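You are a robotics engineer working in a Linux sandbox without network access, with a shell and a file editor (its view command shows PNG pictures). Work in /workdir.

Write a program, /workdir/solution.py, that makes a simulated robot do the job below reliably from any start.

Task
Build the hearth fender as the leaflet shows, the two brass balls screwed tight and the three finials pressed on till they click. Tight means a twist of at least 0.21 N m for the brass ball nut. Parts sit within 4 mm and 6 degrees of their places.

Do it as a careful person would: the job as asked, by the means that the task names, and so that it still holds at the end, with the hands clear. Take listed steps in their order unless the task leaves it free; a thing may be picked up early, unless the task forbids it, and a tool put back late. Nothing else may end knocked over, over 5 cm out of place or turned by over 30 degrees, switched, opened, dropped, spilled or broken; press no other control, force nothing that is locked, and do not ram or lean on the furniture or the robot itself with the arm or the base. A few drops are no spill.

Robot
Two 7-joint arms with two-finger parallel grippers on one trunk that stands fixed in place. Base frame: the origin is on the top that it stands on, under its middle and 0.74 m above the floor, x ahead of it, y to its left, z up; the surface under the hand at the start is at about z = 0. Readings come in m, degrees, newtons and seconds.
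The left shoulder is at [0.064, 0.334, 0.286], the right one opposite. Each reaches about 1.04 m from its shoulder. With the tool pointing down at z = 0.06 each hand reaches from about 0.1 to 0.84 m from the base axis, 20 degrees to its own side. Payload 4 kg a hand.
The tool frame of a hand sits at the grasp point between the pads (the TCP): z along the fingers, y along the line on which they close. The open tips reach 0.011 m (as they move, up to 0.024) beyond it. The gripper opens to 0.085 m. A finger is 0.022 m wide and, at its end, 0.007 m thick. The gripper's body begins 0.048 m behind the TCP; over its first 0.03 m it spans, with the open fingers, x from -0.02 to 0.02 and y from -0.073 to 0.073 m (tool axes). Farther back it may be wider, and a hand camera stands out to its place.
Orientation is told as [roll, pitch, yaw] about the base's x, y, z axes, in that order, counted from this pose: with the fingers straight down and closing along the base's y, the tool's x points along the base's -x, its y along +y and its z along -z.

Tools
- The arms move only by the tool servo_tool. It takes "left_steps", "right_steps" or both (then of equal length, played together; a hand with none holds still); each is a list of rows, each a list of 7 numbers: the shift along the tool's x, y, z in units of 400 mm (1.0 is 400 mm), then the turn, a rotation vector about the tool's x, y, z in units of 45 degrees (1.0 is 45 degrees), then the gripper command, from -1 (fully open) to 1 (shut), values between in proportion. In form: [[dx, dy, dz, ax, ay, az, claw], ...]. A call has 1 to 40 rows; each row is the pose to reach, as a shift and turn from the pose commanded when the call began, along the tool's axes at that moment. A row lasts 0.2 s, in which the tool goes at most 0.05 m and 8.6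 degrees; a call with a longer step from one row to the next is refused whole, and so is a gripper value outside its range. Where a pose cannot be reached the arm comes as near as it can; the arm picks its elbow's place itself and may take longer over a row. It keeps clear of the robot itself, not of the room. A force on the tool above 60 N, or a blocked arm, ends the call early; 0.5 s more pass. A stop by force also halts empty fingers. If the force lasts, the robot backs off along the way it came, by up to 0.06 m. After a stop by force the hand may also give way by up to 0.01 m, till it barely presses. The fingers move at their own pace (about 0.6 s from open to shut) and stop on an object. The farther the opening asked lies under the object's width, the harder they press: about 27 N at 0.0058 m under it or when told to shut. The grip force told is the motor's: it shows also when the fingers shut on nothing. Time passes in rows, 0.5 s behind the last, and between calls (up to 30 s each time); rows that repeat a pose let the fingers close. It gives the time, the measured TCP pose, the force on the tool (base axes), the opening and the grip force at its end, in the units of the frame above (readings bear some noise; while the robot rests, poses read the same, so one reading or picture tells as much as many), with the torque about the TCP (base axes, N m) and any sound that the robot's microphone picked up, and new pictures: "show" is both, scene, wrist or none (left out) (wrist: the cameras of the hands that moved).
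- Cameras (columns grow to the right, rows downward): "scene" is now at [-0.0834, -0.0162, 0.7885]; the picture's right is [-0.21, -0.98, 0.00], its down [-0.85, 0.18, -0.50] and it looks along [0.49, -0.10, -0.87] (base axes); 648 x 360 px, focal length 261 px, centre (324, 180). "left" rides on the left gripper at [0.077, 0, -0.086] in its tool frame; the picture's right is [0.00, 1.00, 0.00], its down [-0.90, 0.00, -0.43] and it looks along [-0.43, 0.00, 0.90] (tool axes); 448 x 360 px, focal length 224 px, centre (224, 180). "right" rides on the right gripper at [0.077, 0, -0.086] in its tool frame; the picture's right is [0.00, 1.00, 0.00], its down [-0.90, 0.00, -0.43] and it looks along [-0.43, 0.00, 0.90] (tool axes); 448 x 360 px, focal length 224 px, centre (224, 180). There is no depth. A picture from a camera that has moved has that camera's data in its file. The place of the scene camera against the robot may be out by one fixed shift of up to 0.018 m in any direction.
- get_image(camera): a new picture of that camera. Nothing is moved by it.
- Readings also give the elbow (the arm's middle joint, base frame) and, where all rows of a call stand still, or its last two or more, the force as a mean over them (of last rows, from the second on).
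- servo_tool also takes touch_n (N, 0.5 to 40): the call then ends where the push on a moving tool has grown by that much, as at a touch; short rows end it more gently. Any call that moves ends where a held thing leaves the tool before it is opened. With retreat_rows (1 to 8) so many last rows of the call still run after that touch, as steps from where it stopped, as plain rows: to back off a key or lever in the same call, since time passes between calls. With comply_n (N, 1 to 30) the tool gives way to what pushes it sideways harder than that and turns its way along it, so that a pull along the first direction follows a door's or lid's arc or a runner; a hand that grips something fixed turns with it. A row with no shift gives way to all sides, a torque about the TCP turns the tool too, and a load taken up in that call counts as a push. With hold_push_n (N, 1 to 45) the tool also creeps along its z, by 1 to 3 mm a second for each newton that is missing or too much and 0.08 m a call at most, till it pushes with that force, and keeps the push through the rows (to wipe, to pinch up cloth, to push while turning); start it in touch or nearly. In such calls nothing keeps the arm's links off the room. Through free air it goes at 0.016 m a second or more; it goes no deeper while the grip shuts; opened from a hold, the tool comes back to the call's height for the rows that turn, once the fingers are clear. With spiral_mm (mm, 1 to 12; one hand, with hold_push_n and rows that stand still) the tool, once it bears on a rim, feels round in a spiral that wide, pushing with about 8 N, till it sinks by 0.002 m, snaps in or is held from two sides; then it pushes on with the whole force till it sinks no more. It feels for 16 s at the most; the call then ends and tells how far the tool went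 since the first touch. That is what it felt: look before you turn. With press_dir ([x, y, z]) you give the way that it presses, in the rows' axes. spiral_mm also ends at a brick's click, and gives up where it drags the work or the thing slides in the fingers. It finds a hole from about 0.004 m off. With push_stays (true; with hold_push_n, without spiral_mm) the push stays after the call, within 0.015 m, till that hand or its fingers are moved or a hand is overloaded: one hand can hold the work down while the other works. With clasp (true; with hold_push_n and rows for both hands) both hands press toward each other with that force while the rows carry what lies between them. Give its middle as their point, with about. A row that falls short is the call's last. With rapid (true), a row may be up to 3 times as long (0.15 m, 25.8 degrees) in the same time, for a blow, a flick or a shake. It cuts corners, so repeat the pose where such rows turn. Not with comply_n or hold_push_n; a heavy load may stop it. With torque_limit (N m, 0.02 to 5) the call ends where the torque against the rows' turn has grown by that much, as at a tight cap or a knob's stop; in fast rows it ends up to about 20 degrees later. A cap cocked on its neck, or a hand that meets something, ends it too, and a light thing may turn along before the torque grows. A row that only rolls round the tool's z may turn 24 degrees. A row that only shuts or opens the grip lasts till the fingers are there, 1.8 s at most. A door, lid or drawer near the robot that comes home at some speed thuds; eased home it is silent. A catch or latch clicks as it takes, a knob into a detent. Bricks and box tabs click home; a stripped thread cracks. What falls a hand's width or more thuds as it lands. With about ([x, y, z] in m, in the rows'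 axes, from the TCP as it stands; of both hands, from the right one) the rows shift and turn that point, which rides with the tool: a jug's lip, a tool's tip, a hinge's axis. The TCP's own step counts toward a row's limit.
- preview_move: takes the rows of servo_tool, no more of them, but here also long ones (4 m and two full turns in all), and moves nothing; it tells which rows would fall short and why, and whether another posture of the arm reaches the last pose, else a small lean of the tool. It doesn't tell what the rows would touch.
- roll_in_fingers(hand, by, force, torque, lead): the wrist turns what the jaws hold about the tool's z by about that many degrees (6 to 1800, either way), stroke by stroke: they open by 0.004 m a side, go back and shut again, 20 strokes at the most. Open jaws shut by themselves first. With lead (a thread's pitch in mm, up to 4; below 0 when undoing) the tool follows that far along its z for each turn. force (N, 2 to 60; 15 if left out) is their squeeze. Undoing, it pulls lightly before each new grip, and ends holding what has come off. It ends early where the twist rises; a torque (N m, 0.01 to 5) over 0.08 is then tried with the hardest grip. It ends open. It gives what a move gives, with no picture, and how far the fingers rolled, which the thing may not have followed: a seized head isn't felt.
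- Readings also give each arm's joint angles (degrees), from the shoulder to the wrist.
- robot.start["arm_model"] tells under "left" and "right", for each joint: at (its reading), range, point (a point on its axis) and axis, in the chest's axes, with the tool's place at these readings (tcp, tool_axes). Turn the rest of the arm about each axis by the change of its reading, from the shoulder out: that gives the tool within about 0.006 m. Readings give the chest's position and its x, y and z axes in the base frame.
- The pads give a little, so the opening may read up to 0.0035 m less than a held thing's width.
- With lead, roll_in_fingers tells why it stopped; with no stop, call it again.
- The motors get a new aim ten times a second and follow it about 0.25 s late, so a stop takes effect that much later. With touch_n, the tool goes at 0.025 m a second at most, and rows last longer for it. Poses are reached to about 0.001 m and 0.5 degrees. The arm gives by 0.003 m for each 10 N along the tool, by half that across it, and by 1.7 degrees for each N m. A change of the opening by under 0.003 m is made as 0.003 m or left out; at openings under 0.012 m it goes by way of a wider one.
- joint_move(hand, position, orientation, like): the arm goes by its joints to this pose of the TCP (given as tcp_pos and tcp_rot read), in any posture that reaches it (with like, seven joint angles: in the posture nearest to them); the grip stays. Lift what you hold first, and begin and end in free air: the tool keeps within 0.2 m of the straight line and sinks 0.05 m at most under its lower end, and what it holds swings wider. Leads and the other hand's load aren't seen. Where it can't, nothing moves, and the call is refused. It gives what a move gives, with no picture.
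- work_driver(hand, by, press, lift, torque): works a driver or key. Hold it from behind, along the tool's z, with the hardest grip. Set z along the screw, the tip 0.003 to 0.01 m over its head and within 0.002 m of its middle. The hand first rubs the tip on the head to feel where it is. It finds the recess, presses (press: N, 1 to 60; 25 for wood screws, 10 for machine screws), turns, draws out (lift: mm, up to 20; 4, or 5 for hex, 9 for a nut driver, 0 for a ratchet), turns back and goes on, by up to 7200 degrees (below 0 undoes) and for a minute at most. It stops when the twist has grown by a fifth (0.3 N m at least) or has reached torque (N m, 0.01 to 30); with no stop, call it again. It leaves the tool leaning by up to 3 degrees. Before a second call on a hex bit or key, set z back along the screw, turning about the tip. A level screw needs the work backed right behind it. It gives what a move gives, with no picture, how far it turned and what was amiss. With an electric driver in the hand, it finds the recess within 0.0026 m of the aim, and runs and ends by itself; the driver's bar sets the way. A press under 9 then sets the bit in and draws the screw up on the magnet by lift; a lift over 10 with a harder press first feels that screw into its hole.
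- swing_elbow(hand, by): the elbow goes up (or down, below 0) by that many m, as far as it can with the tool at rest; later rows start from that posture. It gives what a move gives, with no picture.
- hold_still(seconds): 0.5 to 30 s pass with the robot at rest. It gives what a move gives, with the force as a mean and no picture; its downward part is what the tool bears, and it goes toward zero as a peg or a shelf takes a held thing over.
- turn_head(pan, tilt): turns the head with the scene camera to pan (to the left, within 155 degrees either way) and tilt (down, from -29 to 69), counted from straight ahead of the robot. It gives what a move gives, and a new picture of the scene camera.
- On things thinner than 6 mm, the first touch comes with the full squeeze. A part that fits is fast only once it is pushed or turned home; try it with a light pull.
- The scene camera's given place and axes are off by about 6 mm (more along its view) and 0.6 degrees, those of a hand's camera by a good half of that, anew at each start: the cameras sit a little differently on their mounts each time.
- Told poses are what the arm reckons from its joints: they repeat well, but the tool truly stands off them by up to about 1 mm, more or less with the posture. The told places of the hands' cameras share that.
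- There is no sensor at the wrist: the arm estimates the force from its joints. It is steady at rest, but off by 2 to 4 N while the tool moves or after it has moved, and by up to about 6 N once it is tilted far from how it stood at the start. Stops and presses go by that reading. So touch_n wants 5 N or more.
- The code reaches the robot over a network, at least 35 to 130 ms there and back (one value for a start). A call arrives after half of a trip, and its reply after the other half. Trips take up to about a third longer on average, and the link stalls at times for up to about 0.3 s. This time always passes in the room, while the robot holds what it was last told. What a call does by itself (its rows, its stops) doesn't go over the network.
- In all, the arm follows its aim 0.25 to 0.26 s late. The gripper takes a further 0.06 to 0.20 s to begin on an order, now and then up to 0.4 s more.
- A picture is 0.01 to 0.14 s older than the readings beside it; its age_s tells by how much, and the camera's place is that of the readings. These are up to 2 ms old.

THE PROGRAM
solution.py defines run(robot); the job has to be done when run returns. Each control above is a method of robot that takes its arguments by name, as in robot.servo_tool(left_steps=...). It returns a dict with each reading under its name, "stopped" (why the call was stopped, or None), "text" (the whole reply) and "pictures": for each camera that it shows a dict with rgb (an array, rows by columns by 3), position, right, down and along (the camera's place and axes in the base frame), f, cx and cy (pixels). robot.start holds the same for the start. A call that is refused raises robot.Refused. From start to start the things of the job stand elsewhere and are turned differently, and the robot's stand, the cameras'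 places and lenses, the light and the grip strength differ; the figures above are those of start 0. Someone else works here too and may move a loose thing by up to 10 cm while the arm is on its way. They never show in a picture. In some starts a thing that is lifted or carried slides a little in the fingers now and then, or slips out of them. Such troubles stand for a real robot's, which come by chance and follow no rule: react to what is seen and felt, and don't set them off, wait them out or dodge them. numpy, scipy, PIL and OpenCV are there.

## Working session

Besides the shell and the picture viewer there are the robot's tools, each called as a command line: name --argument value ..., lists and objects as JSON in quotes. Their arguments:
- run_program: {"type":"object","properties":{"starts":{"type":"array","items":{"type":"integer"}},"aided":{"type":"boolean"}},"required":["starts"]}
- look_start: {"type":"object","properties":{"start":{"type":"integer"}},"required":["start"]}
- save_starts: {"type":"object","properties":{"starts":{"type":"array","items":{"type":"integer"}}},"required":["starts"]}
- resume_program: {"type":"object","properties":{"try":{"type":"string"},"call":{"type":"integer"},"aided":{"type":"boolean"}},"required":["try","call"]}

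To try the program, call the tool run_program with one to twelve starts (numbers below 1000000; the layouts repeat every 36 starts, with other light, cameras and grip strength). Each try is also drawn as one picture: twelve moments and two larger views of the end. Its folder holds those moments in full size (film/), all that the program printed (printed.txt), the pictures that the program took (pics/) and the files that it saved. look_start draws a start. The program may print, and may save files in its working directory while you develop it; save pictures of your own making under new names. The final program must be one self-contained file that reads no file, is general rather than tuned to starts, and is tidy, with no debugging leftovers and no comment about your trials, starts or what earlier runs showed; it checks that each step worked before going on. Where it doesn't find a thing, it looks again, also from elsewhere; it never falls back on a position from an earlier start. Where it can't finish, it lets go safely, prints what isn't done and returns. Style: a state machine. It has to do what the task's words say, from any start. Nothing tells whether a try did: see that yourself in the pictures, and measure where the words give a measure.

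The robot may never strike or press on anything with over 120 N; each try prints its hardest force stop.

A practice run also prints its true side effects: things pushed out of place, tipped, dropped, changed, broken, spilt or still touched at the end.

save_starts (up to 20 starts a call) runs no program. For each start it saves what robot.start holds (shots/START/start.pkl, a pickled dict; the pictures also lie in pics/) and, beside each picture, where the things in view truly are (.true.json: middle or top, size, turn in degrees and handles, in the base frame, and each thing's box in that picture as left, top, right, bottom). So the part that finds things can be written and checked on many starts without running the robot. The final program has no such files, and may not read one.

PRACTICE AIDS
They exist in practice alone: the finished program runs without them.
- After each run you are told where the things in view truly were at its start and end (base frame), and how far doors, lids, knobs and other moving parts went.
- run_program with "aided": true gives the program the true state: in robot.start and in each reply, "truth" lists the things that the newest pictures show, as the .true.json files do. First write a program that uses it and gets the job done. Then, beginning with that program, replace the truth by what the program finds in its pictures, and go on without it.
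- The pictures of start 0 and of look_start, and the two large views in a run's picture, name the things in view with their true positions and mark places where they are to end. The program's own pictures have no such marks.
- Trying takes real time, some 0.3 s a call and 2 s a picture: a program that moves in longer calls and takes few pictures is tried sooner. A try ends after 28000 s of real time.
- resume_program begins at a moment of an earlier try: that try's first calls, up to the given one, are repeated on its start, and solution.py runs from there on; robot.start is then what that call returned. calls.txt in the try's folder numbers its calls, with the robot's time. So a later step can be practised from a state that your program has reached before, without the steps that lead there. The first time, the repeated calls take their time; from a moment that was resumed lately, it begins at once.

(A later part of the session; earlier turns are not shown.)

```bash
cd /workdir && cat src/c3_search.py src/d_scene.py
```

```text
# ----------------------------------------------------------------------------- searching the bench

CELL = 3 * MM
SURE = 0.55         # the score from which a part counts as found
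LEVELS = np.array([4, 12, 22, 34, 43, 56, 76, 100, 128, 160, 190]) * MM


def plan_view(picture, image, corner, size, height, cell=CELL):
    """An image of the picture as it falls on a grid at this height; rows go with y, columns with x."""
    plane = np.column_stack([cell * EX, cell * EY, np.append(corner, height) - picture.eye])
    lens = np.array([[picture.focal, 0, picture.centre[0]], [0, picture.focal, picture.centre[1]], [0, 0, 1]])
    return cv2.warpPerspective(image, lens @ picture.pose[:3, :3].T @ plane, tuple(map(int, size)),
                               flags=cv2.INTER_LINEAR | cv2.WARP_INVERSE_MAP)


def steepness(picture):
    """For each pixel the sine of its ray's dip; zero where the robot is in the way."""
    rows, columns = picture.clear.shape
    uv = np.stack(np.meshgrid(np.arange(columns), np.arange(rows)), -1)
    return np.float32((-unit(picture.rays(uv))[..., 2]).clip(0, None) * picture.clear)


class Bench:
    """The bench top as a rectangle, with the wall behind one of its long sides."""

    def __init__(self, pictures):
        corner, cell, size = np.array([-0.4, -1.4]), 0.008, (230, 350)
        bare = sum(plan_view(p, p.tones["bench"] * (steepness(p) > 0.45), corner, size, 0, cell) for p in pictures)
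        seen = sum(plan_view(p, np.float32(steepness(p) > 0.45), corner, size, 0, cell) for p in pictures)
        labels = ndimage.label(ndimage.binary_opening((bare > 0.6 * seen) & (seen > 0.9), np.ones((4, 4))))[0]
        places = corner + cell * np.stack(np.meshgrid(*map(np.arange, size)), -1)
        ahead = labels[(np.abs(places - (0.25, 0)) < (0.2, 0.3)).all(-1) & (labels > 0)]
        top = np.isin(labels, np.flatnonzero(np.bincount(ahead) > 0.05 * len(ahead)))
        points, rim = places[top], places[ndimage.binary_dilation(top) & ~top & (bare < 0.6 * seen) & (seen > 0.9)]

        def width(degrees):
            return np.ptp(np.percentile(points @ heading(degrees)[:2], (0.2, 99.8)))

        def straightness(degrees):
            across = rim @ heading(degrees)[:2]
            return np.sum(ndimage.gaussian_filter1d(np.histogram(across, np.arange(-2, 2, 0.002))[0] * 1.0, 3) ** 2)

        back = heading(max(min(range(180), key=width) + np.arange(-5, 5, 0.2), key=straightness))
        across = points @ back[:2]
        if np.sum(across > across.max() - 0.25) > np.sum(across < across.min() + 0.25):
            back = -back        # the leaflets stand before the wall and hide much of the top there
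        self.axes = np.array([np.cross(back, EZ), back])
        self.low, self.high = np.percentile(points @ self.axes[:, :2].T, (0.05, 99.95), axis=0)
        self.wall = np.append(back, self.high[1] + 0.035)
        bounds = np.column_stack([self.low + 0.008, self.high - 0.008]) / MM
        self.top = Thing(Shape("bench", "bench", [box(*bounds, (-20, 0))]), aimed(EZ, self.axes[0]))

    def contains(self, points, margin=0.0):
        places = points @ self.axes.T
        return ((places > self.low + margin) & (places < self.high - margin)).all(-1)


def rested(shape, rotation, rise=0.0):
    """The pose in which a shape, turned so, touches the bench with its middle over the origin."""
    at = rotation @ shift(*-shape.middle)
    return shift(z=rise - carry(at, shape.vertices)[:, 2].min()) @ at


def rests(shape):
    """The poses in which a shape stays on the bench."""
    tilts = {RING: (90, 0), NUT: (0, 70), FINIAL: (89, 0), POST: (0, 87.3), TWISTED: (0, 90), KNUCKLED: (95.2, 0)}
    return [rested(shape, turn(EY, tilt)) for tilt in tilts.get(shape, [0])]


def odd_rests(shape):
    """Poses of a shape that lies on other things, or has fallen."""
    long_ = shape in BARS + RAILS
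    lying = turn(EY, 0 if shape in RAILS else 90)
    poses = [rested(shape, turn(EY, tilt) @ lying, rise * MM)
             for tilt in ((0, 14, -14, 30, -30) if long_ else (0, 25, -25)) for rise in (0, 12, 26, 42)]
    return poses + [rested(shape, turn(EX, roll)) for roll in (90, 180) if shape in RAILS]


def scattered(points, count):
    """So many of the points, spread evenly."""
    chosen, gaps = [], np.full(len(points), np.inf)
    for _ in range(min(count, len(points))):
        chosen.append(gaps.argmax())
        gaps = np.minimum(gaps, np.linalg.norm(points - points[chosen[-1]], axis=1))
    return points[chosen]


def stencil(shape, rest):
    """Points of the search levels that lie in a resting shape, and points close around it."""
    if shape is LEAFLET:
        shape = Shape("foot", None, [box((-210, 210), (0, 193), (0, 8))])
    corners = carry(rest, shape.vertices)
    low, high = corners.min(0), corners.max(0)
    step = max(1.5 * MM, np.sqrt(np.prod((high - low)[:2])) / 50)
    levels = LEVELS[(LEVELS > low[2]) & (LEVELS < high[2])]
    levels = levels if len(levels) else LEVELS[[np.abs(LEVELS - (low[2] + high[2]) / 2).argmin()]]
    grid = np.stack(np.meshgrid(*(np.arange(a - 0.012, b + 0.012, step) for a, b in zip(low[:2], high[:2])), levels), -1)
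    grid = grid.reshape(-1, 3)
    depth = shape.distance(carry(inverse(rest), grid))
    return scattered(grid[depth < depth.min().clip(-3 * MM, None) + 1.8 * MM], 150), scattered(grid[np.abs(depth - 6 * MM) < 3 * MM], 150)


class Field:
    """How much each place over a part of the bench has a tone that no known thing accounts for."""

    def __init__(self, tone, pictures, known, bench, low, high):
        self.corner = np.asarray(low[:2]) - 0.15
        size = ((np.asarray(high[:2]) + 0.15 - self.corner) / CELL).astype(int)
        sums = np.zeros((len(LEVELS), size[1], size[0], 2), np.float32)
        for picture in pictures:
            weight = ramp(steepness(picture), 0.35, 1) ** 2 / np.float32(picture.eye[2]) * picture.over_bench
            weight *= 1 - picture.silhouette([t for t in known if t.shape.tone == tone], 2)
            image = np.dstack([picture.tones[tone] * weight, weight])
            for level, height in enumerate(LEVELS[LEVELS < picture.eye[2] - 0.05]):
                sums[level] += plan_view(picture, image, self.corner, size, height)
        self.values = (sums[..., 0] + 0.08) / (sums[..., 1] + 0.3)
        places = self.corner + CELL * np.stack(np.meshgrid(*map(np.arange, size)), -1)
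        self.wanted = ((places > low[:2]) & (places < high[:2])).all(-1)
        self.wanted &= bench.contains(np.dstack([places, 0 * places[..., :1]]))

    def means(self, points, cells, yaws):
        """For each cell and yaw the tone's mean over the points, turned by that yaw and put on that cell."""
        field = self.values
        turned = np.round(points @ spins(EZ, yaws).transpose(0, 2, 1) / CELL).astype(np.int32)
        levels = np.abs(points[:, 2:] - LEVELS).argmin(1)
        offsets = (levels * field.shape[1] + turned[..., 1]) * field.shape[2] + turned[..., 0]
        return np.stack([field.take(cells[:, None] + row, mode="clip").mean(1) for row in offsets], 1)

    def proposals(self, shape, rest, count):
        """The likeliest poses of a resting shape, each with its score."""
        inside, outside = stencil(shape, rest)
        anchor = inside[np.linalg.norm(inside - inside.mean(0), axis=1).argmin()]
        inside, outside = inside - anchor * (1, 1, 0), outside - anchor * (1, 1, 0)
        radius = np.linalg.norm(inside[:, :2], axis=1).max()
        notch = min(2.5 * CELL / radius, 0.5)
        likely = (self.values[np.abs(LEVELS - anchor[2]).argmin()] > 0.4) & self.wanted
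        likely &= ndimage.distance_transform_cdt(likely) * CELL < radius + 0.01
        likely[::2, ::2] = likely[1::2, 1::2] = False
        cells, yaws, width = np.flatnonzero(likely), np.arange(0, 2 * np.pi, notch), likely.shape[1]

        def scores(points, cells, yaws):
            return (self.means(inside[:points], cells, yaws)
                    - self.means(outside[:points], cells, yaws))

        cells = cells[np.argsort(-scores(14, cells, yaws).max(1))[:1500]]
        table, found = scores(60, cells, yaws), []
        around = (np.arange(-3, 4)[:, None] * width + np.arange(-3, 4)).ravel()
        while len(found) < count and table.size and table.max() > 0.12:
            row, column = np.unravel_index(table.argmax(), table.shape)
            near, fine = cells[row] + around, yaws[column] + np.linspace(-notch, notch, 5)
            close = scores(150, near, fine)
            k, j = np.unravel_index(close.argmax(), close.shape)
            place = self.corner + CELL * np.array([near[k] % width, near[k] // width])
            found.append((close.max(), shift(*place) @ turn(EZ, np.degrees(fine[j])) @ shift(*-anchor[:2]) @ rest))
            gaps = np.hypot(cells % width - cells[row] % width, cells // width - cells[row] // width) * CELL
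            table[gaps < max(0.012, 0.35 * radius)] = 0
        return found


def best_views(thing, pictures, count):
    """The pictures that show the most of a thing from nearest."""
    corners = carry(thing.pose, thing.shape.vertices)
    worth = [p.shows(p.project(corners)).mean() ** 2 / np.linalg.norm(thing.middle - p.eye) for p in pictures]
    return [pictures[k] for k in np.argsort(worth)[::-1][:count] if worth[k] > 0.15]


def overlaps(thing, others):
    """Whether a good part of a thing would lie in another one."""
    core = carry(thing.pose, filling(thing.shape))
    return any(np.mean(o.shape.distance(carry(inverse(o.pose), core)) < MM) > 0.25 for o in others
               if np.linalg.norm(o.middle - thing.middle) < 0.3)


@functools.cache
def filling(shape):
    spheres = shape.spheres[shape.spheres[:, 3] > 0]
    points = (spheres[:, None, :3] + 0.7 * spheres[:, None, 3:] * np.vstack([np.eye(3), -np.eye(3)])).reshape(-1, 3)
    return scattered(points[shape.distance(points) < 0], 40)


def judge(thing, pictures, known):
    """How well the pictures bear a thing out, from 0 to 1."""
    outline, seen = agreement(thing, pictures, known)
    filled, spilt = likeness(thing, pictures, known)
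    return outline * min(1, 0.6 + seen / 2) * ramp(filled - 2 * spilt, -0.4, 0.8)


def lookalikes(thing):
    """The thing's pose, and the one turned end for end where that is easily taken for it."""
    axis = thing.pose[:3, 2]
    if thing.shape is RING or abs(axis[2]) > 0.7 and thing.shape is not LEAFLET:
        return [thing.pose]
    pivot = EZ - axis[2] * axis * (thing.shape in BARS and abs(axis[2]) > 0.12)
    return [thing.pose, shift(*thing.middle) @ turn(pivot, 180) @ shift(*-thing.middle) @ thing.pose]


def examine(thing, views, known, plays, slop=7 * MM):
    """Fit a thing with each of these freedoms and keep the best; a later one has to be clearly better."""
    others, ways = [t for t in known if t is not thing], []
    for start in lookalikes(thing) if views else ():
        fits = []
        for k, play in enumerate(plays):
            fits.append(Thing(thing.shape, start))
            adjust(fits[-1:], views, play, slop, others)
            fits[-1].score = judge(fits[-1], views, others) - 0.04 * k
            if not 0.1 < fits[-1].score < 0.93:
                break
        ways.append(max(fits, key=lambda fit: fit.score))
    ways = [way for way in ways if way.score > max(w.score for w in ways) - 0.15 * (thing.shape in BARS) - 1e-9]
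    best = max(ways, key=lambda way: gain(way, views, others)) if len(ways) > 1 else next(iter(ways), None)
    thing.score, thing.pose = (best.score, best.pose) if best else (0, thing.pose)
    return thing.score


def discover(shape, count, field, pictures, known, doubt):
    """Up to so many things of this shape that are not yet known, the surest first."""
    found, sure = [], SURE if shape in PARTS else SURE / 2
    for poses, plays in ((rests(shape), [ON_BENCH, ANY_WAY][:1 + (shape in PARTS)]),
                         (odd_rests(shape) if shape in PARTS else [], [ANY_WAY])):
        proposals = [(contrast - doubt(Thing(shape, at)), Thing(shape, at))
                     for rest in poses for contrast, at in field.proposals(shape, rest, 2 * count + 6)]
        things = [thing for _, thing in sorted(proposals, key=lambda p: -p[0])]
        things = [thing for thing in things if not overlaps(thing, known + found)][:3 * count + 8]
        for thing in things:
            thing.score = 0
            if len(found) < count and not overlaps(thing, found):
                examine(thing, best_views(thing, pictures, 5), known + found, plays)
                thing.score -= doubt(thing)
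                if thing.score > 0.9 and not overlaps(thing, known + found):
                    found.append(thing)
        for thing in sorted(things, key=lambda t: -t.score):
            if thing.score > sure and len(found) < count and not overlaps(thing, known + found):
                found.append(thing)
        if len(found) == count:
            break
    return found


def kind_evidence(bar, pictures, others):
    """For each kind of bar, how much better than a twisted one it explains the pictures of this bar."""
    sums = {shape: sum(pixel_sums(Thing(shape, bar.pose), p, others) for p in pictures) for shape in BARS}
    filled, inner, spilt, band = sums[TWISTED] + (0, 10, 0, 10)
    limit = 0.55 * filled / inner + 0.45 * spilt / band
    return {shape: (s[0] - filled - limit * (s[1] - inner)) / inner for shape, s in sums.items()}


def bars_in_rack(rack, missing, pictures, known):
    """The missing bars that stand in the holes of the block."""
    bars = [Thing(TWISTED, rack.pose @ shift(x * MM, 0, RACK_FLOOR)) for x in RACK_PLACES]
    views, evidence = best_views(bars[2], pictures, 7), {}
    bars = [bar for bar in bars if views and not overlaps(bar, [t for t in known if t is not rack])]
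    for bar in bars:
        others = [t for t in known + bars if t not in (rack, bar)]
        adjust([bar], views, IN_HOLE, 4 * MM, others + [rack], bar.pose)
        bar.score = np.subtract(*likeness(bar, views, others))
        evidence[bar] = kind_evidence(bar, views, others)
    bars = sorted((bar for bar in bars if bar.score > 0.2), key=lambda bar: -bar.score)
    found = []
    for shape in (POST, TWISTED, KNUCKLED):
        likely = [bar for bar in bars if bar not in found and (shape is TWISTED or evidence[bar][shape] > 0)]
        if shape is not TWISTED:
            likely.sort(key=lambda bar: -evidence[bar][shape])
        for bar in likely[:missing[shape]]:
            bar.shape = shape
            found.append(bar)
    return [bar for bar in found if bar.shape is not KNUCKLED or bar.score > 0.4]


class Clutter:
    """Points of whatever stands on the bench that no known thing accounts for."""
    HEIGHTS = np.append(np.arange(5, 60, 6), np.arange(68, 170, 14)) * MM

    def __init__(self, pictures=(), known=()):
        corner, size = np.array([-0.2, -1.0]), (470, 640)
        sums = np.zeros((len(self.HEIGHTS), size[1], size[0], 2), np.float32)
        for picture in pictures:
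            weight = ramp(steepness(picture), 0.45, 0.6) * picture.over_bench * (1 - picture.silhouette(known, 2))
            bare = np.float32(picture.tones["bench"] > 0.5)
            image = np.dstack([(1 - bare) * weight, grown(bare, -1) * weight])
            for level, height in enumerate(self.HEIGHTS[self.HEIGHTS < picture.eye[2] - 0.04]):
                sums[level] += plan_view(picture, image, corner, size, height)
        taken = (sums[..., 0] > 1.4) & (sums[..., 1] < 0.4 + 0.12 * sums[..., 0])
        labels, count = ndimage.label(taken)
        standing = np.isin(np.arange(count + 1), labels[0]) & (np.bincount(labels.ravel()) > 12)
        level, row, column = np.nonzero(taken & standing[labels])
        self.keep(np.column_stack([corner + CELL * np.column_stack([column, row]), self.HEIGHTS[level]]))
        self.leave_out(known)

    def keep(self, points):
        self.points, self.tree = points, cKDTree(points)

    def leave_out(self, things):
        stays = np.ones(len(self.points), bool)
        for thing in things:
            near = np.flatnonzero(np.linalg.norm(self.points - thing.middle, axis=1) < 0.3)
            stays[near] &= thing.shape.distance(carry(inverse(thing.pose), self.points[near])) > 4 * MM
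        self.keep(self.points[stays])

    def carve(self, pictures):
        """Drop the points through which two of the pictures show the bench."""
        bare = sum(lookup(grown(np.float32(p.tones["bench"] > 0.5) * p.over_bench * p.clear, -1), p.project(self.points))
                   for p in pictures)
        self.keep(self.points[bare < 1.5])

    def clearance(self, centres, radii, most=0.04):
        """For each stack of spheres the free room around it, up to most."""
        radii = np.broadcast_to(radii, centres.shape[:2])
        low, gaps = centres[..., 2] - radii < self.HEIGHTS[-1] + most, np.full(radii.shape, most)
        gaps[low] = self.tree.query(centres[low], distance_upper_bound=most + radii.max())[0] - radii[low]
        return gaps.min(1).clip(None, most)
# ----------------------------------------------------------------------------- the fender and the scene

PIN_TOP = SOCKET_FLOOR + BAR_LENGTH
CHANNEL_SEAT, BRASS_SEAT = SOCKET_FLOOR + COLLAR, SOCKET_FLOOR + SHOULDER


class Slot:
    """The place of one part in the fender."""

    def __init__(self, step, shape, x, z, lowest=0.0):
        self.step, self.shape, self.part = step, shape, None
        self.at = shift(x * MM, 0, z) @ turn(EX, 90 * (shape is RING))
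        self.entry = (BASE_TOP if shape in BARS else PIN_TOP) - z + lowest     # over its seat, it meets the fender here
        self.rise = PIN_TOP - z + lowest + 0.03                                # and is well clear of all of it here


def fender_slots():
    """The steps of the leaflet."""
    top = BRASS_SEAT + RAIL_THICKNESS
    return ([Slot(2, POST, x, SOCKET_FLOOR) for x in (-120, 120)]
            + [Slot(3, KNUCKLED if x == 0 else TWISTED, x, SOCKET_FLOOR) for x in (0, -60, 60)]
            + [Slot(4, CHANNEL, 0, CHANNEL_SEAT)]
            + [Slot(5, RING, x, CHANNEL_SEAT + RAIL_THICKNESS + RING_RADIUS, RING_RADIUS) for x in (-30, 30, -90, 90)]
            + [Slot(6, BRASS, 0, BRASS_SEAT)]
            + [Slot(7, NUT, x, top) for x in (-120, 120)]
            + [Slot(8, FINIAL, x, top) for x in (0, -60, 60)])


class Scene:
    """What is known to be where. A part in the fingers is not among its things."""

    def __init__(self, bench):
        self.bench, self.things, self.clutter = bench, [], Clutter()
        self.slots, self.phantoms = fender_slots(), []

    def of(self, *shapes):
        return [thing for thing in self.things if thing.shape in shapes]

    def without(self, *things):
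        return [thing for thing in self.things if thing not in things]

    @property
    def base(self):
        return self.of(BASE)[0]

    @property
    def mounted(self):
        return [slot.part for slot in self.slots if slot.part]

    def loose(self, *shapes):
        return [thing for thing in self.of(*(shapes or PARTS)) if thing not in self.mounted]

    def missing(self, shape):
        return {**FIXTURES, **PARTS}[shape] - len(self.of(shape))

    def seat(self, slot):
        return self.base.pose @ slot.at

    def put_fender(self, at):
        """Set the base flat on the bench at this pose, with all that is built on it."""
        self.base.pose = aimed(EZ, at[:3, 0], at[:3, 3] * (1, 1, 0))
        for slot in self.slots:
            if slot.part:
                slot.part.pose = self.seat(slot)

    def mount(self, slot, part):
        slot.part, part.pose = part, self.seat(slot)
        self.things.append(part)

    def doubt(self, thing):
        """Another job's hardware lies beyond the bar block; and a close look may have refuted a thing."""
        doubt = 0.4 * sum(p.shape is thing.shape and np.linalg.norm(p.middle - thing.middle) < 0.012
                          for p in self.phantoms)
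        if thing.shape in ROUND and self.of(RACK):
            way = (self.of(RACK)[0].middle - self.base.middle) * (1, 1, 0)
            doubt += 0.25 * ((thing.middle - self.base.middle) @ way > way @ way)
        return doubt

    def search(self, shapes, pictures, low=(-0.15, -0.95), high=(1.15, 0.9)):
        """Add what the pictures show of the missing things of these shapes."""
        for shape in shapes:
            if shape in BARS and self.missing(shape) and self.of(RACK):
                wanted = {kind: self.missing(kind) for kind in BARS}
                self.things += bars_in_rack(self.of(RACK)[0], wanted, pictures, self.things)
            if self.missing(shape):
                field = Field(shape.tone, pictures, self.things, self.bench, low, high)
                self.things += discover(shape, self.missing(shape), field, pictures, self.things, self.doubt)

    def stands_in_rack(self, thing):
        return thing.shape in BARS and thing.pose[2, 2] > 0.95 and any(
            rack.shape.distance(carry(inverse(rack.pose), thing.pose[None, :3, 3]))[0] < 0 for rack in self.of(RACK))

    def in_doubt(self, part):
        """Whether a part is poorly seen, lies on something or lies among unknown things."""
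        if self.stands_in_rack(part):
            return False
        spheres = part.shape.spheres
        crowded = self.clutter.clearance(carry(part.pose[None], spheres[:, :3]), spheres[:, 3])[0] < 0.02
        return crowded or part.score < (0.6 if part.shape in RAILS else 0.85) or not settle(part)

    def sits(self, slot, pictures):
        """Whether the pictures show a slot's part in its place."""
        trial, others = Thing(slot.shape, self.seat(slot)), self.without(slot.part)
        adjust([trial], pictures, freedom(2, 2, 2, 3, 3, 4 if slot.shape is RING else 1), 2.5 * MM, others)
        worth, points = np.transpose([support([trial], picture, others) for picture in pictures])
        offset = np.linalg.norm(trial.middle - slot.part.middle)
        return (worth @ points > 0.35 * points.sum() + 10 and offset < 3.5 * MM
                and angle(trial.pose[:3, 2], slot.part.pose[:3, 2]) < (5 if slot.shape not in (NUT, FINIAL) else 10))

    def review(self, pictures):
        """Fit the known things anew where the pictures show them well, and forget those that are gone."""
        for thing in self.without(self.base, *self.mounted):
            views = best_views(thing, pictures, 4)
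            if agreement(thing, views, self.things)[1] < 1.2:
                continue
            if self.stands_in_rack(thing):
                self.things.remove(thing)
            elif thing.shape in FIXTURES:
                if examine(thing, views, self.things, [ON_BENCH]) < SURE / 2:
                    self.things.remove(thing)
            elif examine(thing, views, self.things, [ANY_WAY]) < SURE:
                self.things.remove(thing)
                self.phantoms.append(thing)
            else:
                settle(thing)


def settle(part):
    """Put a part exactly on the bench if it lies nearly so. Tells whether it does."""
    for rest in rests(part.shape):
        own = rest if part.pose[2, 2] * rest[2, 2] >= 0 or part.shape not in (RING, BRASS) else rest @ turn(EX, 180)
        tilts = angle(part.pose[:3, 2], EZ), angle(own[:3, 2], EZ)
        height = carry(own, part.shape.middle)[2]
        if abs(tilts[0] - tilts[1]) < (2 if part.shape in BARS + RAILS else 7) and abs(part.middle[2] - height) < 3 * MM:
            axis = np.cross(EZ, part.pose[:3, 2]) + 1e-9 * EX
            part.pose = (shift(*part.middle[:2], height) @ turn(axis, tilts[1] - tilts[0])
                         @ shift(*-part.middle) @ part.pose)
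            return True
    return False
```

```bash
cd /workdir && cat src/e_arm.py
```

```text
# ----------------------------------------------------------------------------- arms

TOOL_DOWN = np.diag([-1.0, 1.0, -1.0])
CAMERA_MOUNT = pose(np.column_stack([EY, unit((-0.9027, 0, -0.4302)), unit((-0.4302, 0, 0.9027))]),
                    (0.077, 0, -0.086))
PARKED, HOVERING = np.radians([[0, -20, 0, 60, 0, 60, 0], [0, -6, 0, 58, 0, 110, 0]])
LINK_RADIUS = 0.058
ROBOT_MARGIN, TRAVEL_MARGIN = 0.02, 0.018


class Room:
    """What a moving arm has to keep clear of; the other arm counts as parked unless its posture is given."""

    def __init__(self, arm, things, scene=None, other_posture=PARKED):
        self.things, self.scene = Obstacles(things), scene
        self.body = Obstacles([Thing(MAST, np.eye(4)), Thing(HEAD, np.eye(4))] + arm.other.body(other_posture))
        self.column = Obstacles(arm.body(arm.q)[:1])

    def clearance(self, centres, radii, own_column=True):
        free = np.minimum(self.things.clearance(centres, radii), (centres[..., 2] - radii).min(1) + 3 * MM)
        for body in (self.body, self.column)[:1 + own_column]:
            free = np.minimum(free, body.clearance(centres, radii, 0.04 + ROBOT_MARGIN) - ROBOT_MARGIN)
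        if self.scene is None:
            return free
        wall = self.scene.bench.wall
        return np.minimum.reduce([free, (wall[3] - centres @ wall[:3] - radii).min(1),
                                  self.scene.clutter.clearance(centres, radii)])

    def screens(self, eye, point):
        return any(solids.hides(eye, point[None]).any() for solids in (self.things, self.body, self.column))

    def around(self, spheres, poses):
        return self.clearance(carry(np.array(poses), spheres[:, :3]), spheres[:, 3])


class Arm:
    """One arm: its readings, its plans in joint space and its moves."""

    def __init__(self, link, side):
        self.link, self.side, self.other = link, side, None
        start = link.reply
        self.chain = Chain(start["arm_model"][side],
                           pose(np.array(start["chest axes"]).T, start["chest position"]))
        self.camera = Camera()
        self.opening = FULL_GAP
        self.load = None            # the thing in the fingers, with its pose in the tool frame

    def reading(self, name):
        return np.array(self.link.reply[f"{self.side}_{name}"], float)

    @property
    def tool(self):
        turned = Rotation.from_euler("xyz", self.reading("tcp_rot"), degrees=True).as_matrix()
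        return pose(turned @ TOOL_DOWN, self.reading("tcp_pos"))

    @property
    def q(self):
        return np.radians(self.reading("joint angles"))

    @property
    def gap(self):
        return float(np.clip(self.reading("finger_gap"), 0, FULL_GAP))

    @property
    def held(self):
        return Thing(self.load.shape, self.tool @ self.load.pose)

    def body(self, q):
        """Column, upper arm, forearm and hand in a posture."""
        tools, points, _ = self.chain.forward(q[None])
        shoulder, elbow, wrist = points[0, [1, 3, 5]] / MM
        links = [strut(self.chain.shoulder / MM * (1, 1, 0), self.chain.shoulder / MM + 50 * EZ, 50)]
        links += [strut(a - 45 * unit(b - a), b + 45 * unit(b - a), LINK_RADIUS / MM)
                  for a, b in ((shoulder, elbow), (elbow, wrist))]
        return ([Thing(Shape("link", None, [link]), np.eye(4)) for link in links]
                + [Thing(hand_shape(round(FULL_GAP / MM)), tools[0])])

    def in_own_picture(self):
        solids = hand_shape(round(self.gap / MM)).solids
        return self.body(self.q)[:3] + [Thing(Shape("fingers", None, solids[:2] + solids[6:]), self.tool)]

    # ---- planning

    def link_clearance(self, q, room):
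        """The free room around upper arm and forearm, and between upper arm and hand."""
        tools, points, _ = self.chain.forward(q)
        shoulder, elbow, wrist = (points[:, j, None] for j in (1, 3, 5))
        shares = np.linspace(0, 1, 7)[:, None]
        upper, fore = shoulder + shares * (elbow - shoulder), elbow + shares * (wrist - elbow)
        free = room.clearance(np.hstack([upper[:, 2:], fore]), np.full(12, LINK_RADIUS), own_column=False)
        hand = carry(tools, [(0, 0, -0.2), (0.05, 0, -0.15), (0.05, 0, -0.09), (0, 0, -0.06)])
        folded = np.linalg.norm(hand[:, :, None] - upper[:, None], axis=-1).min((1, 2)) - 0.125
        return np.minimum(free, folded)

    def postures_along(self, poses, room):
        """Postures at the first pose from which the arm follows all of them, the best first; and its cost."""
        first = self.chain.postures(poses[0])
        q = first = first[first[:, 5] > 0]
        cost = np.zeros(len(q))
        for target in poses:
            if not len(q):
                break
            moved, reached = self.chain.follow(q, target, 3)
            slack, free = np.degrees(self.chain.slack(moved)), self.link_clearance(moved, room)
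            good = reached & (slack > 4) & (free > 0.012) & (np.abs(moved - q).max(1) < 0.6)
            strain = np.maximum(0, 1 - slack / 20) + np.maximum(0, 1 - free / 0.04)
            first, q, cost = first[good], moved[good], np.maximum(cost, strain)[good]
        if not len(q):
            return q, np.inf
        elbow = self.chain.forward(q)[1][:, 3] - self.chain.shoulder
        cost = cost + 2.5 * (0.42 - elbow[:, 2]) + 0.25 * np.abs(first[:, [2, 4]]).sum(1)
        cost = cost + 0.1 * np.abs(first - self.q).max(1)
        return first[np.argsort(cost)], cost.min()

    def moving_spheres(self):
        spheres = hand_shape(round(self.gap / MM)).spheres
        if self.load is None:
            return spheres
        load = self.load.shape.spheres
        return np.vstack([spheres, np.column_stack([carry(self.load.pose, load[:, :3]), load[:, 3]])])

    def route(self, goal, room):
        """Postures on the way to the goal, with free straight moves in joint space between them."""
        spheres = self.moving_spheres()

        def clearance(q):
            return np.minimum(room.around(spheres, self.chain.forward(q)[0]), self.link_clearance(q, room))

        nodes = [self.q, goal, HOVERING, (self.q + goal) / 2]
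        for q in (nodes[0], nodes[1], nodes[3]):
            tool = self.chain.forward(q[None])[0][0]
            inward = unit((self.chain.shoulder - tool[:3, 3]) * (1, 1, 0))
            for rise, pull in ((0.07, 0), (0.15, 0), (0.26, 0), (0.08, 0.08), (0.2, 0.15), (0.12, -0.12)):
                raised, reached = self.chain.follow(q[None], shift(*(rise * EZ + pull * inward)) @ tool, 7)
                if reached[0] and self.chain.slack(raised)[0] > 0.03:
                    nodes.append(raised[0])
        for swing in (-0.7, 0.7):
            nodes += [np.array([swing, *HOVERING[1:6], roll]) for roll in (self.q[6], goal[6])]
        nodes = np.array(nodes)
        tools, free = self.chain.forward(nodes)[0], clearance(nodes)

        def is_free(a, b):
            span = np.abs(nodes[b] - nodes[a]).max()
            length = max(span * 0.35, np.linalg.norm(tools[b, :3, 3] - tools[a, :3, 3]))
            shares = np.linspace(0, 1, int(length / 0.02) + 3)[1:-1]
            need = np.minimum.reduce([np.full(len(shares), TRAVEL_MARGIN), free[a] - MM + 0.1 * length * shares,
                                      free[b] - MM + 0.1 * length * (1 - shares)])
            way = nodes[a] + shares[:, None] * (nodes[b] - nodes[a])
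            return all((clearance(way[k::3]) >= need[k::3]).all() for k in range(min(3, len(way))))

        usable = [k for k in range(1, len(nodes)) if k == 1 or free[k] > TRAVEL_MARGIN]
        effort = np.abs(nodes[:, None] - nodes).max(-1) + 0.3
        queue, done = [(0.0, 0.0, (0,))], set()
        while queue:
            _, spent, way = heapq.heappop(queue)
            last = way[-1]
            if last in done or (len(way) > 1 and not is_free(way[-2], last)):
                continue
            if last == 1:
                return nodes[list(way[1:])]
            done.add(last)
            for k in usable:
                total = spent + effort[last, k]
                heapq.heappush(queue, (total + (k != 1) * effort[k, 1], total, way + (k,)))
        return None

    # ---- moving

    def travel(self, postures, room):
        """Go to one of these postures through free air. Tells whether there was a way."""
        for goal in postures[:8]:
            way = self.route(goal, room)
            if way is not None and all(self.jump(q) for q in way):
                return True
        return False

    def jump(self, goal):
        """Move by the joints, in legs short enough for the robot to take the straight way."""
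        start = self.q
        legs = int(np.abs(goal - start)[:6].max() / np.radians(75)) + 1
        for q in np.linspace(start, goal, legs + 1)[1:] if np.abs(goal - start).max() > 0.005 else ():
            tool = self.chain.forward(q[None])[0][0]
            angles = Rotation.from_matrix(tool[:3, :3] @ TOOL_DOWN).as_euler("xyz", degrees=True)
            try:
                reply = self.link.call("joint_move", hand=self.side, position=tool[:3, 3].tolist(),
                                       orientation=angles.tolist(), like=np.degrees(q).tolist())
            except self.link.refused:
                return False
            if reply["stopped"]:
                raise Setback(f"the {self.side} arm was stopped on its way: {reply['stopped']}")
            if apart(self.tool, tool)[0] > 0.01:
                return False
        return True

    def rows(self, poses):
        here, claw = inverse(self.tool), float(np.clip(1 - 2 * self.opening / FULL_GAP, -1, 1))
        steps = [here @ target for target in poses]
        return {self.side + "_steps": [[*(s[:3, 3] / 0.4).tolist(), *(rotvec(s[:3, :3]) / (np.pi / 4)).tolist(), claw]
                                       for s in steps]}

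    def play(self, poses, **options):
        return self.link.call("servo_tool", **self.rows(poses), **options)

    def glide(self, target, step=0.02, rest=0, **options):
        """Move the tool on a straight line and stay there for some rows. Tells whether nothing stopped it."""
        poses = line(self.tool, target, step) + [target] * rest
        return not any(self.play(poses[k:k + 40], **options)["stopped"] for k in range(0, len(poses), 40))

    def press(self, force, rows=5, **options):
        """Push straight down with a force."""
        self.play([self.tool] * rows, hold_push_n=force, press_dir=(-self.tool[2, :3]).tolist(), **options)

    def can_glide(self, *targets):
        """Whether the robot itself finds these poses in reach, one after the other."""
        reply = self.link.ask("preview_move", **self.rows(targets))
        return "fall short" not in reply["text"]

    def set_fingers(self, opening):
        self.opening = float(np.clip(opening, 0, FULL_GAP))
        if abs(self.gap - self.opening) > 2 * MM:
            self.play([self.tool] * 2)


class Link:
    """The robot's controls, with the newest readings and what was heard."""

    def __init__(self, robot):
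        self.robot, self.refused, self.reply = robot, robot.Refused, robot.start
        self.sounds = ""

    def ask(self, control, **arguments):
        return getattr(self.robot, control)(**arguments)

    def call(self, control, **arguments):
        self.reply = self.ask(control, **arguments)
        self.sounds += " ".join(row for row in self.reply["text"].splitlines() if row.startswith("heard"))
        return self.reply
```

```bash
cd /workdir && cat src/f_plans.py
```

```text
# ----------------------------------------------------------------------------- plans

APPROACH, TIP_ROOM = 0.07, 1.5 * MM
FROM_ABOVE = pose(TOOL_DOWN)
BALANCE = 92 * MM       # a bar's centre of mass, over its foot


@functools.cache
def twins(shape):
    """The turns that leave a part looking the same."""
    if shape in RAILS:
        turns = [np.eye(4), turn(EZ, 180)]
        return np.array(turns + [t @ shift(z=RAIL_THICKNESS) @ turn(EX, 180) for t in turns if shape is BRASS])
    turns = [turn(EZ, a) for a in range(0, 360, 90 if shape in BARS else 15)]
    return np.array(turns + [t @ turn(EX, 180) for t in turns if shape is RING])


def levelled(shape, at):
    """The pose of a lying part, rolled about its axis till its y axis is level."""
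    if shape in RAILS or abs(at[2, 2]) > 0.97:
        return at
    return aimed(at[:3, 2], -EZ, at[:3, 3])


class Hold:
    """A way to hold a part: the point between the pads with the tool's axes, and how deep it lies in the fingers."""

    def __init__(self, frame, width, depth, cost, lever=0.0):
        self.frame, self.width, self.depth, self.cost, self.lever = frame, width * MM, depth * MM, cost, lever
        self.tool = frame @ shift(z=self.depth - tip_reach(self.width))

    def clears(self, shape):
        """Whether only the pads touch the part."""
        hand = Obstacles([Thing(hand_shape(round(self.width / MM) + 3), self.tool)])
        return hand.clearance(shape.spheres[None, :, :3], shape.spheres[:, 3])[0] > 0


@functools.cache
def holds(shape):
    def leaning(x, z, *leans):
        return [(shift(x * MM, 0, z * MM) @ turn(EY, lean) @ FROM_ABOVE, abs(lean))
                for lean in sorted({*leans, *(-np.array(leans))})]

    some = 0, 15, 25, 35, 45, 55, 65
    if shape in BARS:
        spots = [(160, 19, 0), (166, 12, 0.2), (140, 14, 0.3), (90 if shape is POST else 115, 11, 0.5), (42, 11, 2)]
        ways = [Hold(frame, 12, depth, cost, abs(z * MM - BALANCE))
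                for z, depth, cost in spots for frame, _ in leaning(0, z, *some, 75, 90, 110)]
    elif shape in RAILS:
        ways = [Hold(frame, 26 if shape is CHANNEL else 24, 6, abs(x) / 30 + lean / 20)
                for x in (0, 15, -15, 30, -30) for frame, lean in leaning(x, 7, *some[:4])]
    elif shape is RING:
        ways = [Hold(turn(EX, 90) @ shift(z=RING_RADIUS) @ FROM_ABOVE, 12, depth, cost)
                for depth, cost in ((24, 0), (14, 0.4))]
        ways += [Hold(frame, 47, 8, 1) for frame, _ in leaning(0, 0, *some, 75, 90)]
    else:
        height, width = (BALL_MIDDLE, 31) if shape is NUT else (BUD_BELLY, 24)
        ways = [Hold(frame, width, 10, 0) for frame, _ in leaning(0, height / MM, *some, 75, 90, 115, 135)]
    return [hold for hold in ways if hold.clears(shape)]


def awkwardness(tools):
    """The cost of leaning a tool, and of tilting the line on which its fingers close."""
    lean, tilt = angle(tools[..., :3, 2], -EZ), np.abs(tools[..., 2, 1])
    return np.where((lean < 93) & (tilt < 0.75), (lean / 48) ** 2 + 5 * tilt, np.inf)


def off_the_bench(tool, width):
    """The tool, raised where its finger tips would meet the bench."""
    side = width / 2 + 14 * MM
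    corners = list(itertools.product((-11 * MM, 11 * MM), (-side, side), [tip_reach(width)]))
    return shift(z=max(0.0, TIP_ROOM - carry(tool, corners)[:, 2].min())) @ tool


class Reach:
    """The straight stretches of an arm from free air to a part and back, with the fingers' opening."""

    def __init__(self, arm, poses, postures, opening, cost):
        self.arm, self.poses, self.postures, self.opening, self.cost = arm, poses, postures, opening, cost


class Station:
    """A pose of a part, from which it is lifted by rise or to which it is lowered."""

    def __init__(self, planner, shape, at, rise, taking):
        self.planner, self.shape, self.pose, self.rise, self.taking = planner, shape, at, rise, taking
        self.reaches = {}

    def grips(self):
        """The ways to take the part here, the easiest first: (cost, hold, tool in the part's frame)."""
        found, lying = [], np.hypot(*self.pose[:2, 2])
        for hold in (h for h in holds(self.shape) if h.lever * lying < 0.052):
            tools = self.pose @ twins(self.shape) @ hold.tool
            for tool, cost in zip(tools, awkwardness(tools)):
                if cost < 4:
                    raised = off_the_bench(tool, hold.width)
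                    bite = hold.depth + (raised[2, 3] - tool[2, 3]) * tool[2, 2]
                    if bite > 2.5 * MM and raised[2, 3] - tool[2, 3] < 8 * MM:
                        cost += hold.cost + 40 * hold.lever * lying + max(0, 1 - bite / (5 * MM))
                        found.append((cost, hold, inverse(self.pose) @ raised))
        return sorted(found, key=lambda grip: grip[0])

    def reach(self, arm, tool, width):
        key = arm.side, np.round(tool[:3] * 2000).astype(int).tobytes()
        if key not in self.reaches:
            self.reaches[key] = self.solve(arm, tool, width)
        return self.reaches[key]

    def solve(self, arm, tool, width):
        poses = [tool @ shift(z=-APPROACH), tool, shift(z=self.rise) @ tool][::1 if self.taking else -1]
        if not all(arm.chain.spans(p) for p in poses) or self.planner.shuns(arm, tool):
            return None
        room, need = self.planner.rooms[arm], self.planner.margin
        upward = [shift(z=z) @ tool for z in (0, 0.012, 0.028, *np.arange(0.05, self.rise, 0.03))]
        backward = [tool @ shift(z=-back) for back in (0, 0.012, 0.028, 0.048, APPROACH)]
        shut = room.around(hand_shape(round(width / MM)).spheres, upward).min()
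        openings = []
        for k, play in enumerate(((24, 14, 8) if self.taking else (16, 8)) if shut > need else ()):
            free = min(shut, room.around(hand_shape(round(width / MM) + play).spheres, backward).min())
            if free > need:
                openings.append((0.3 * k + max(0, 1 - free / (8 * MM)), width + play * MM))
        if not openings:
            return None
        way = poses[:1] + [p for a, b in zip(poses, poses[1:]) for p in line(a, b, 0.08)]
        postures, strain = arm.postures_along(way, room)
        if not len(postures):
            return None
        cost, opening = min(openings)
        return Reach(arm, poses, postures, opening, cost + strain)

    def leaving(self, arm, grip, width, limit=np.inf):
        """The best reach that leaves the part here, held with this tool pose in its frame: (cost, reach, twin)."""
        tools, best = self.pose @ twins(self.shape) @ grip, None
        costs = awkwardness(tools)
        for k in np.argsort(costs):
            if not costs[k] < limit:
                break
            reach = self.reach(arm, tools[k], width)
            if reach and costs[k] + reach.cost < limit:
                best = costs[k] + reach.cost, reach, twins(self.shape)[k]
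                limit = best[0] - 0.1
        return best


class Move:
    """A part's way from where it lies to a goal, which is a slot of the fender or a place to regrip it."""

    def __init__(self, part, hold, grip, pick, goal, cost):
        self.part, self.hold, self.grip, self.pick, self.goal, self.cost = part, hold, grip, pick, goal, cost
        self.arm, self.slot, self.tries = pick.arm, None, 0


class Planner:
    """Plans the moves of one part, with a margin around the hand. It avoids the reaches that have failed."""

    def __init__(self, scene, arms, part, failed, margin=3 * MM):
        self.scene, self.arms, self.part, self.failed, self.margin = scene, arms, part, failed, margin
        self.others = scene.without(part)
        part.pose = levelled(part.shape, part.pose)
        self.rooms = {arm: Room(arm, self.others, scene) for arm in arms}

    def shuns(self, arm, tool):
        return any(other is arm and np.less(apart(tool, at), (0.01, 8)).all() for other, at in self.failed)

    def station(self, at, taking):
        """A pose on the bench or in the bar block."""
        upright = self.part.shape in BARS and at[2, 2] > 0.9
        return Station(self, self.part.shape, levelled(self.part.shape, at), 0.07 if upright else 0.055, taking)

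    def start(self):
        return self.station(self.part.pose, True)

    def seat(self, slot):
        return Station(self, slot.shape, self.scene.seat(slot), slot.rise, False)

    @staticmethod
    def suits(slot, hold):
        """Nuts are turned about the tool's axis; rings go between the bars only when held by their faces."""
        if slot.shape is NUT:
            return hold.frame[2, 2] < -0.999
        return slot.shape is not RING or hold.width < 0.02

    def transfer(self, start, end, slot=None, limit=9.0):
        """The best move between two stations."""
        grips = [(cost + awkwardness(end.pose @ twins(end.shape) @ grip).min(), cost, hold, grip)
                 for cost, hold, grip in start.grips if slot is None or self.suits(slot, hold)]
        best = None
        for least, cost, hold, grip in sorted(grips, key=lambda g: g[0]):
            if least + 0.8 > limit:
                break
            for arm in self.arms:
                pick = start.reach(arm, start.pose @ grip, hold.width)
                put = pick and end.leaving(arm, grip, hold.width, limit - cost - pick.cost)
                if put:
                    limit = cost + pick.cost + put[0]
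                    best = Move(self.part, hold, grip, pick, end.pose, limit)
                    best.slot = slot
        return best

    def can_take(self):
        return any(self.start.reach(arm, self.start.pose @ grip, hold.width)
                   for _, hold, grip in self.start.grips for arm in self.arms)

    def free_spots(self):
        """Roomy places on the bench that lie well for both arms, or for one of them."""
        grid = np.stack(np.meshgrid(np.arange(0.1, 0.8, 0.025), np.arange(-0.7, 0.7, 0.025), 0.0), -1).reshape(-1, 3)
        grid = grid[self.scene.bench.contains(grid, 0.08)]
        stalks = grid[:, None] + np.outer((0.015, 0.06, 0.12), EZ)
        free = np.minimum(Obstacles(self.others + [Thing(MAST, np.eye(4))]).clearance(stalks, np.zeros(3), 0.1),
                          self.scene.clutter.clearance(stalks, np.zeros(3), 0.1))
        stretch = [np.abs(np.linalg.norm((grid - arm.chain.shoulder)[:, :2], axis=1) - 0.47) for arm in self.arms]
        costs, spots = [np.where(free > 0.04, s - 2 * free, np.inf) for s in (np.max(stretch, 0), *stretch)], []
        for cost in costs * 4:
            if np.isfinite(cost.min()):
                spots.append(grid[cost.argmin()])
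                for other in costs:
                    other[np.linalg.norm(grid - spots[-1], axis=1) < 0.07] = np.inf
        return spots

    def resting_places(self, any_way=False):
        """Groups of poses in which the part can be set down."""
        shape = self.part.shape
        if shape in BARS:
            holes = [Thing(shape, rack.pose @ shift(x * MM, 0, RACK_FLOOR))
                     for rack in self.scene.of(RACK) for x in RACK_PLACES]
            yield [hole.pose for hole in holes if not blockers(hole, 0.07, self.scene.loose(), self.part)]
        steady = [rest for rest in rests(shape) if (shape not in BARS or rest[2, 2] < 0.5)]
        room = self.rooms[self.arms[0]]
        for spot in self.free_spots():
            poses = [shift(*spot) @ turn(EZ, yaw) @ rest for rest in steady[:2 if shape is FINIAL or any_way else 1]
                     for yaw in range(0, 360, 30 if abs(rest[2, 2]) < 0.9 or shape in RAILS else 360)]
            lifted = [shift(z=0.02) @ at for at in poses]
            yield [at for at, free in zip(poses, room.around(shape.spheres, lifted))
                   if free > 0.015 and self.scene.bench.contains(carry(at, shape.vertices), 0.04).all()]

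    def direct(self, slot):
        return self.transfer(self.start, self.seat(slot), slot)

    def by_regrip(self, slot):
        """The first of two moves, between which the part is set down. Without a slot, a move out of the way."""
        seat, best, limit = slot and self.seat(slot), None, 16.0
        for places in self.resting_places() if self.can_take() else ():
            for at in (p for p in places if not np.less(apart(p, self.part.pose), (0.03, 20)).all()):
                second = seat and self.transfer(self.station(at, True), seat, slot, min(7.0, limit - 2))
                rest = second.cost if second else 0
                first = (second or not slot) and self.transfer(self.start, self.station(at, False), None, limit - rest)
                if first:
                    best, limit = first, first.cost + rest
            if best:
                break
        return best


def blockers(thing, rise, loose, itself):
    """The loose parts that a thing would meet on its way straight up."""
    way = np.array([shift(z=z) @ thing.pose for z in np.arange(0.01, rise, 0.008)])
    spheres = thing.shape.spheres
    return [other for other in loose if other is not itself
            and Obstacles([other]).clearance(carry(way, spheres[:, :3]), spheres[:, 3]).min() < -3 * MM]


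def viewpoints(arm, room, target, distance, taken, steep):
    """Postures from which the hand's camera sees a point, the best first.

    With steep, views from straight above are best; else those that differ from the camera poses taken.
    """
    options = []
    for azimuth, dip in itertools.product(range(0, 360, 30), (90, 72, 55, 108, 125) if steep else (80, 60, 45, 110)):
        cos, sin = np.cos(np.radians(dip)), np.sin(np.radians(dip))
        view, down = cos * heading(azimuth) - sin * EZ, sin * heading(azimuth) + cos * EZ
        camera = aimed(view, np.cross(down, view), target - view * distance / (sin if steep else 1)) @ turn(EX, -14)
        tool = camera @ inverse(CAMERA_MOUNT)
        if not arm.chain.spans(tool) or room.around(arm.moving_spheres(), [tool])[0] < 0.025:
            continue
        postures, cost = arm.postures_along([tool], room)
        if len(postures):
            cost += 0.4 * np.abs(postures[0] - arm.q).max() + (abs(90 - dip) / 15 if steep else abs(dip - 65) / 40)
            cost += 0 if steep else 4 * room.screens(camera[:3, 3], target - 0.03 * view)
            for other in taken:
                cost += 3 * max(0, 1 - angle(view, target - other[:3, 3]) / 45)
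                cost += 2 * max(0, 1 - apart(camera, other)[1] / 100)
            options.append((cost, len(options), postures[0]))
    return [(cost, q) for cost, _, q in sorted(options)]
```

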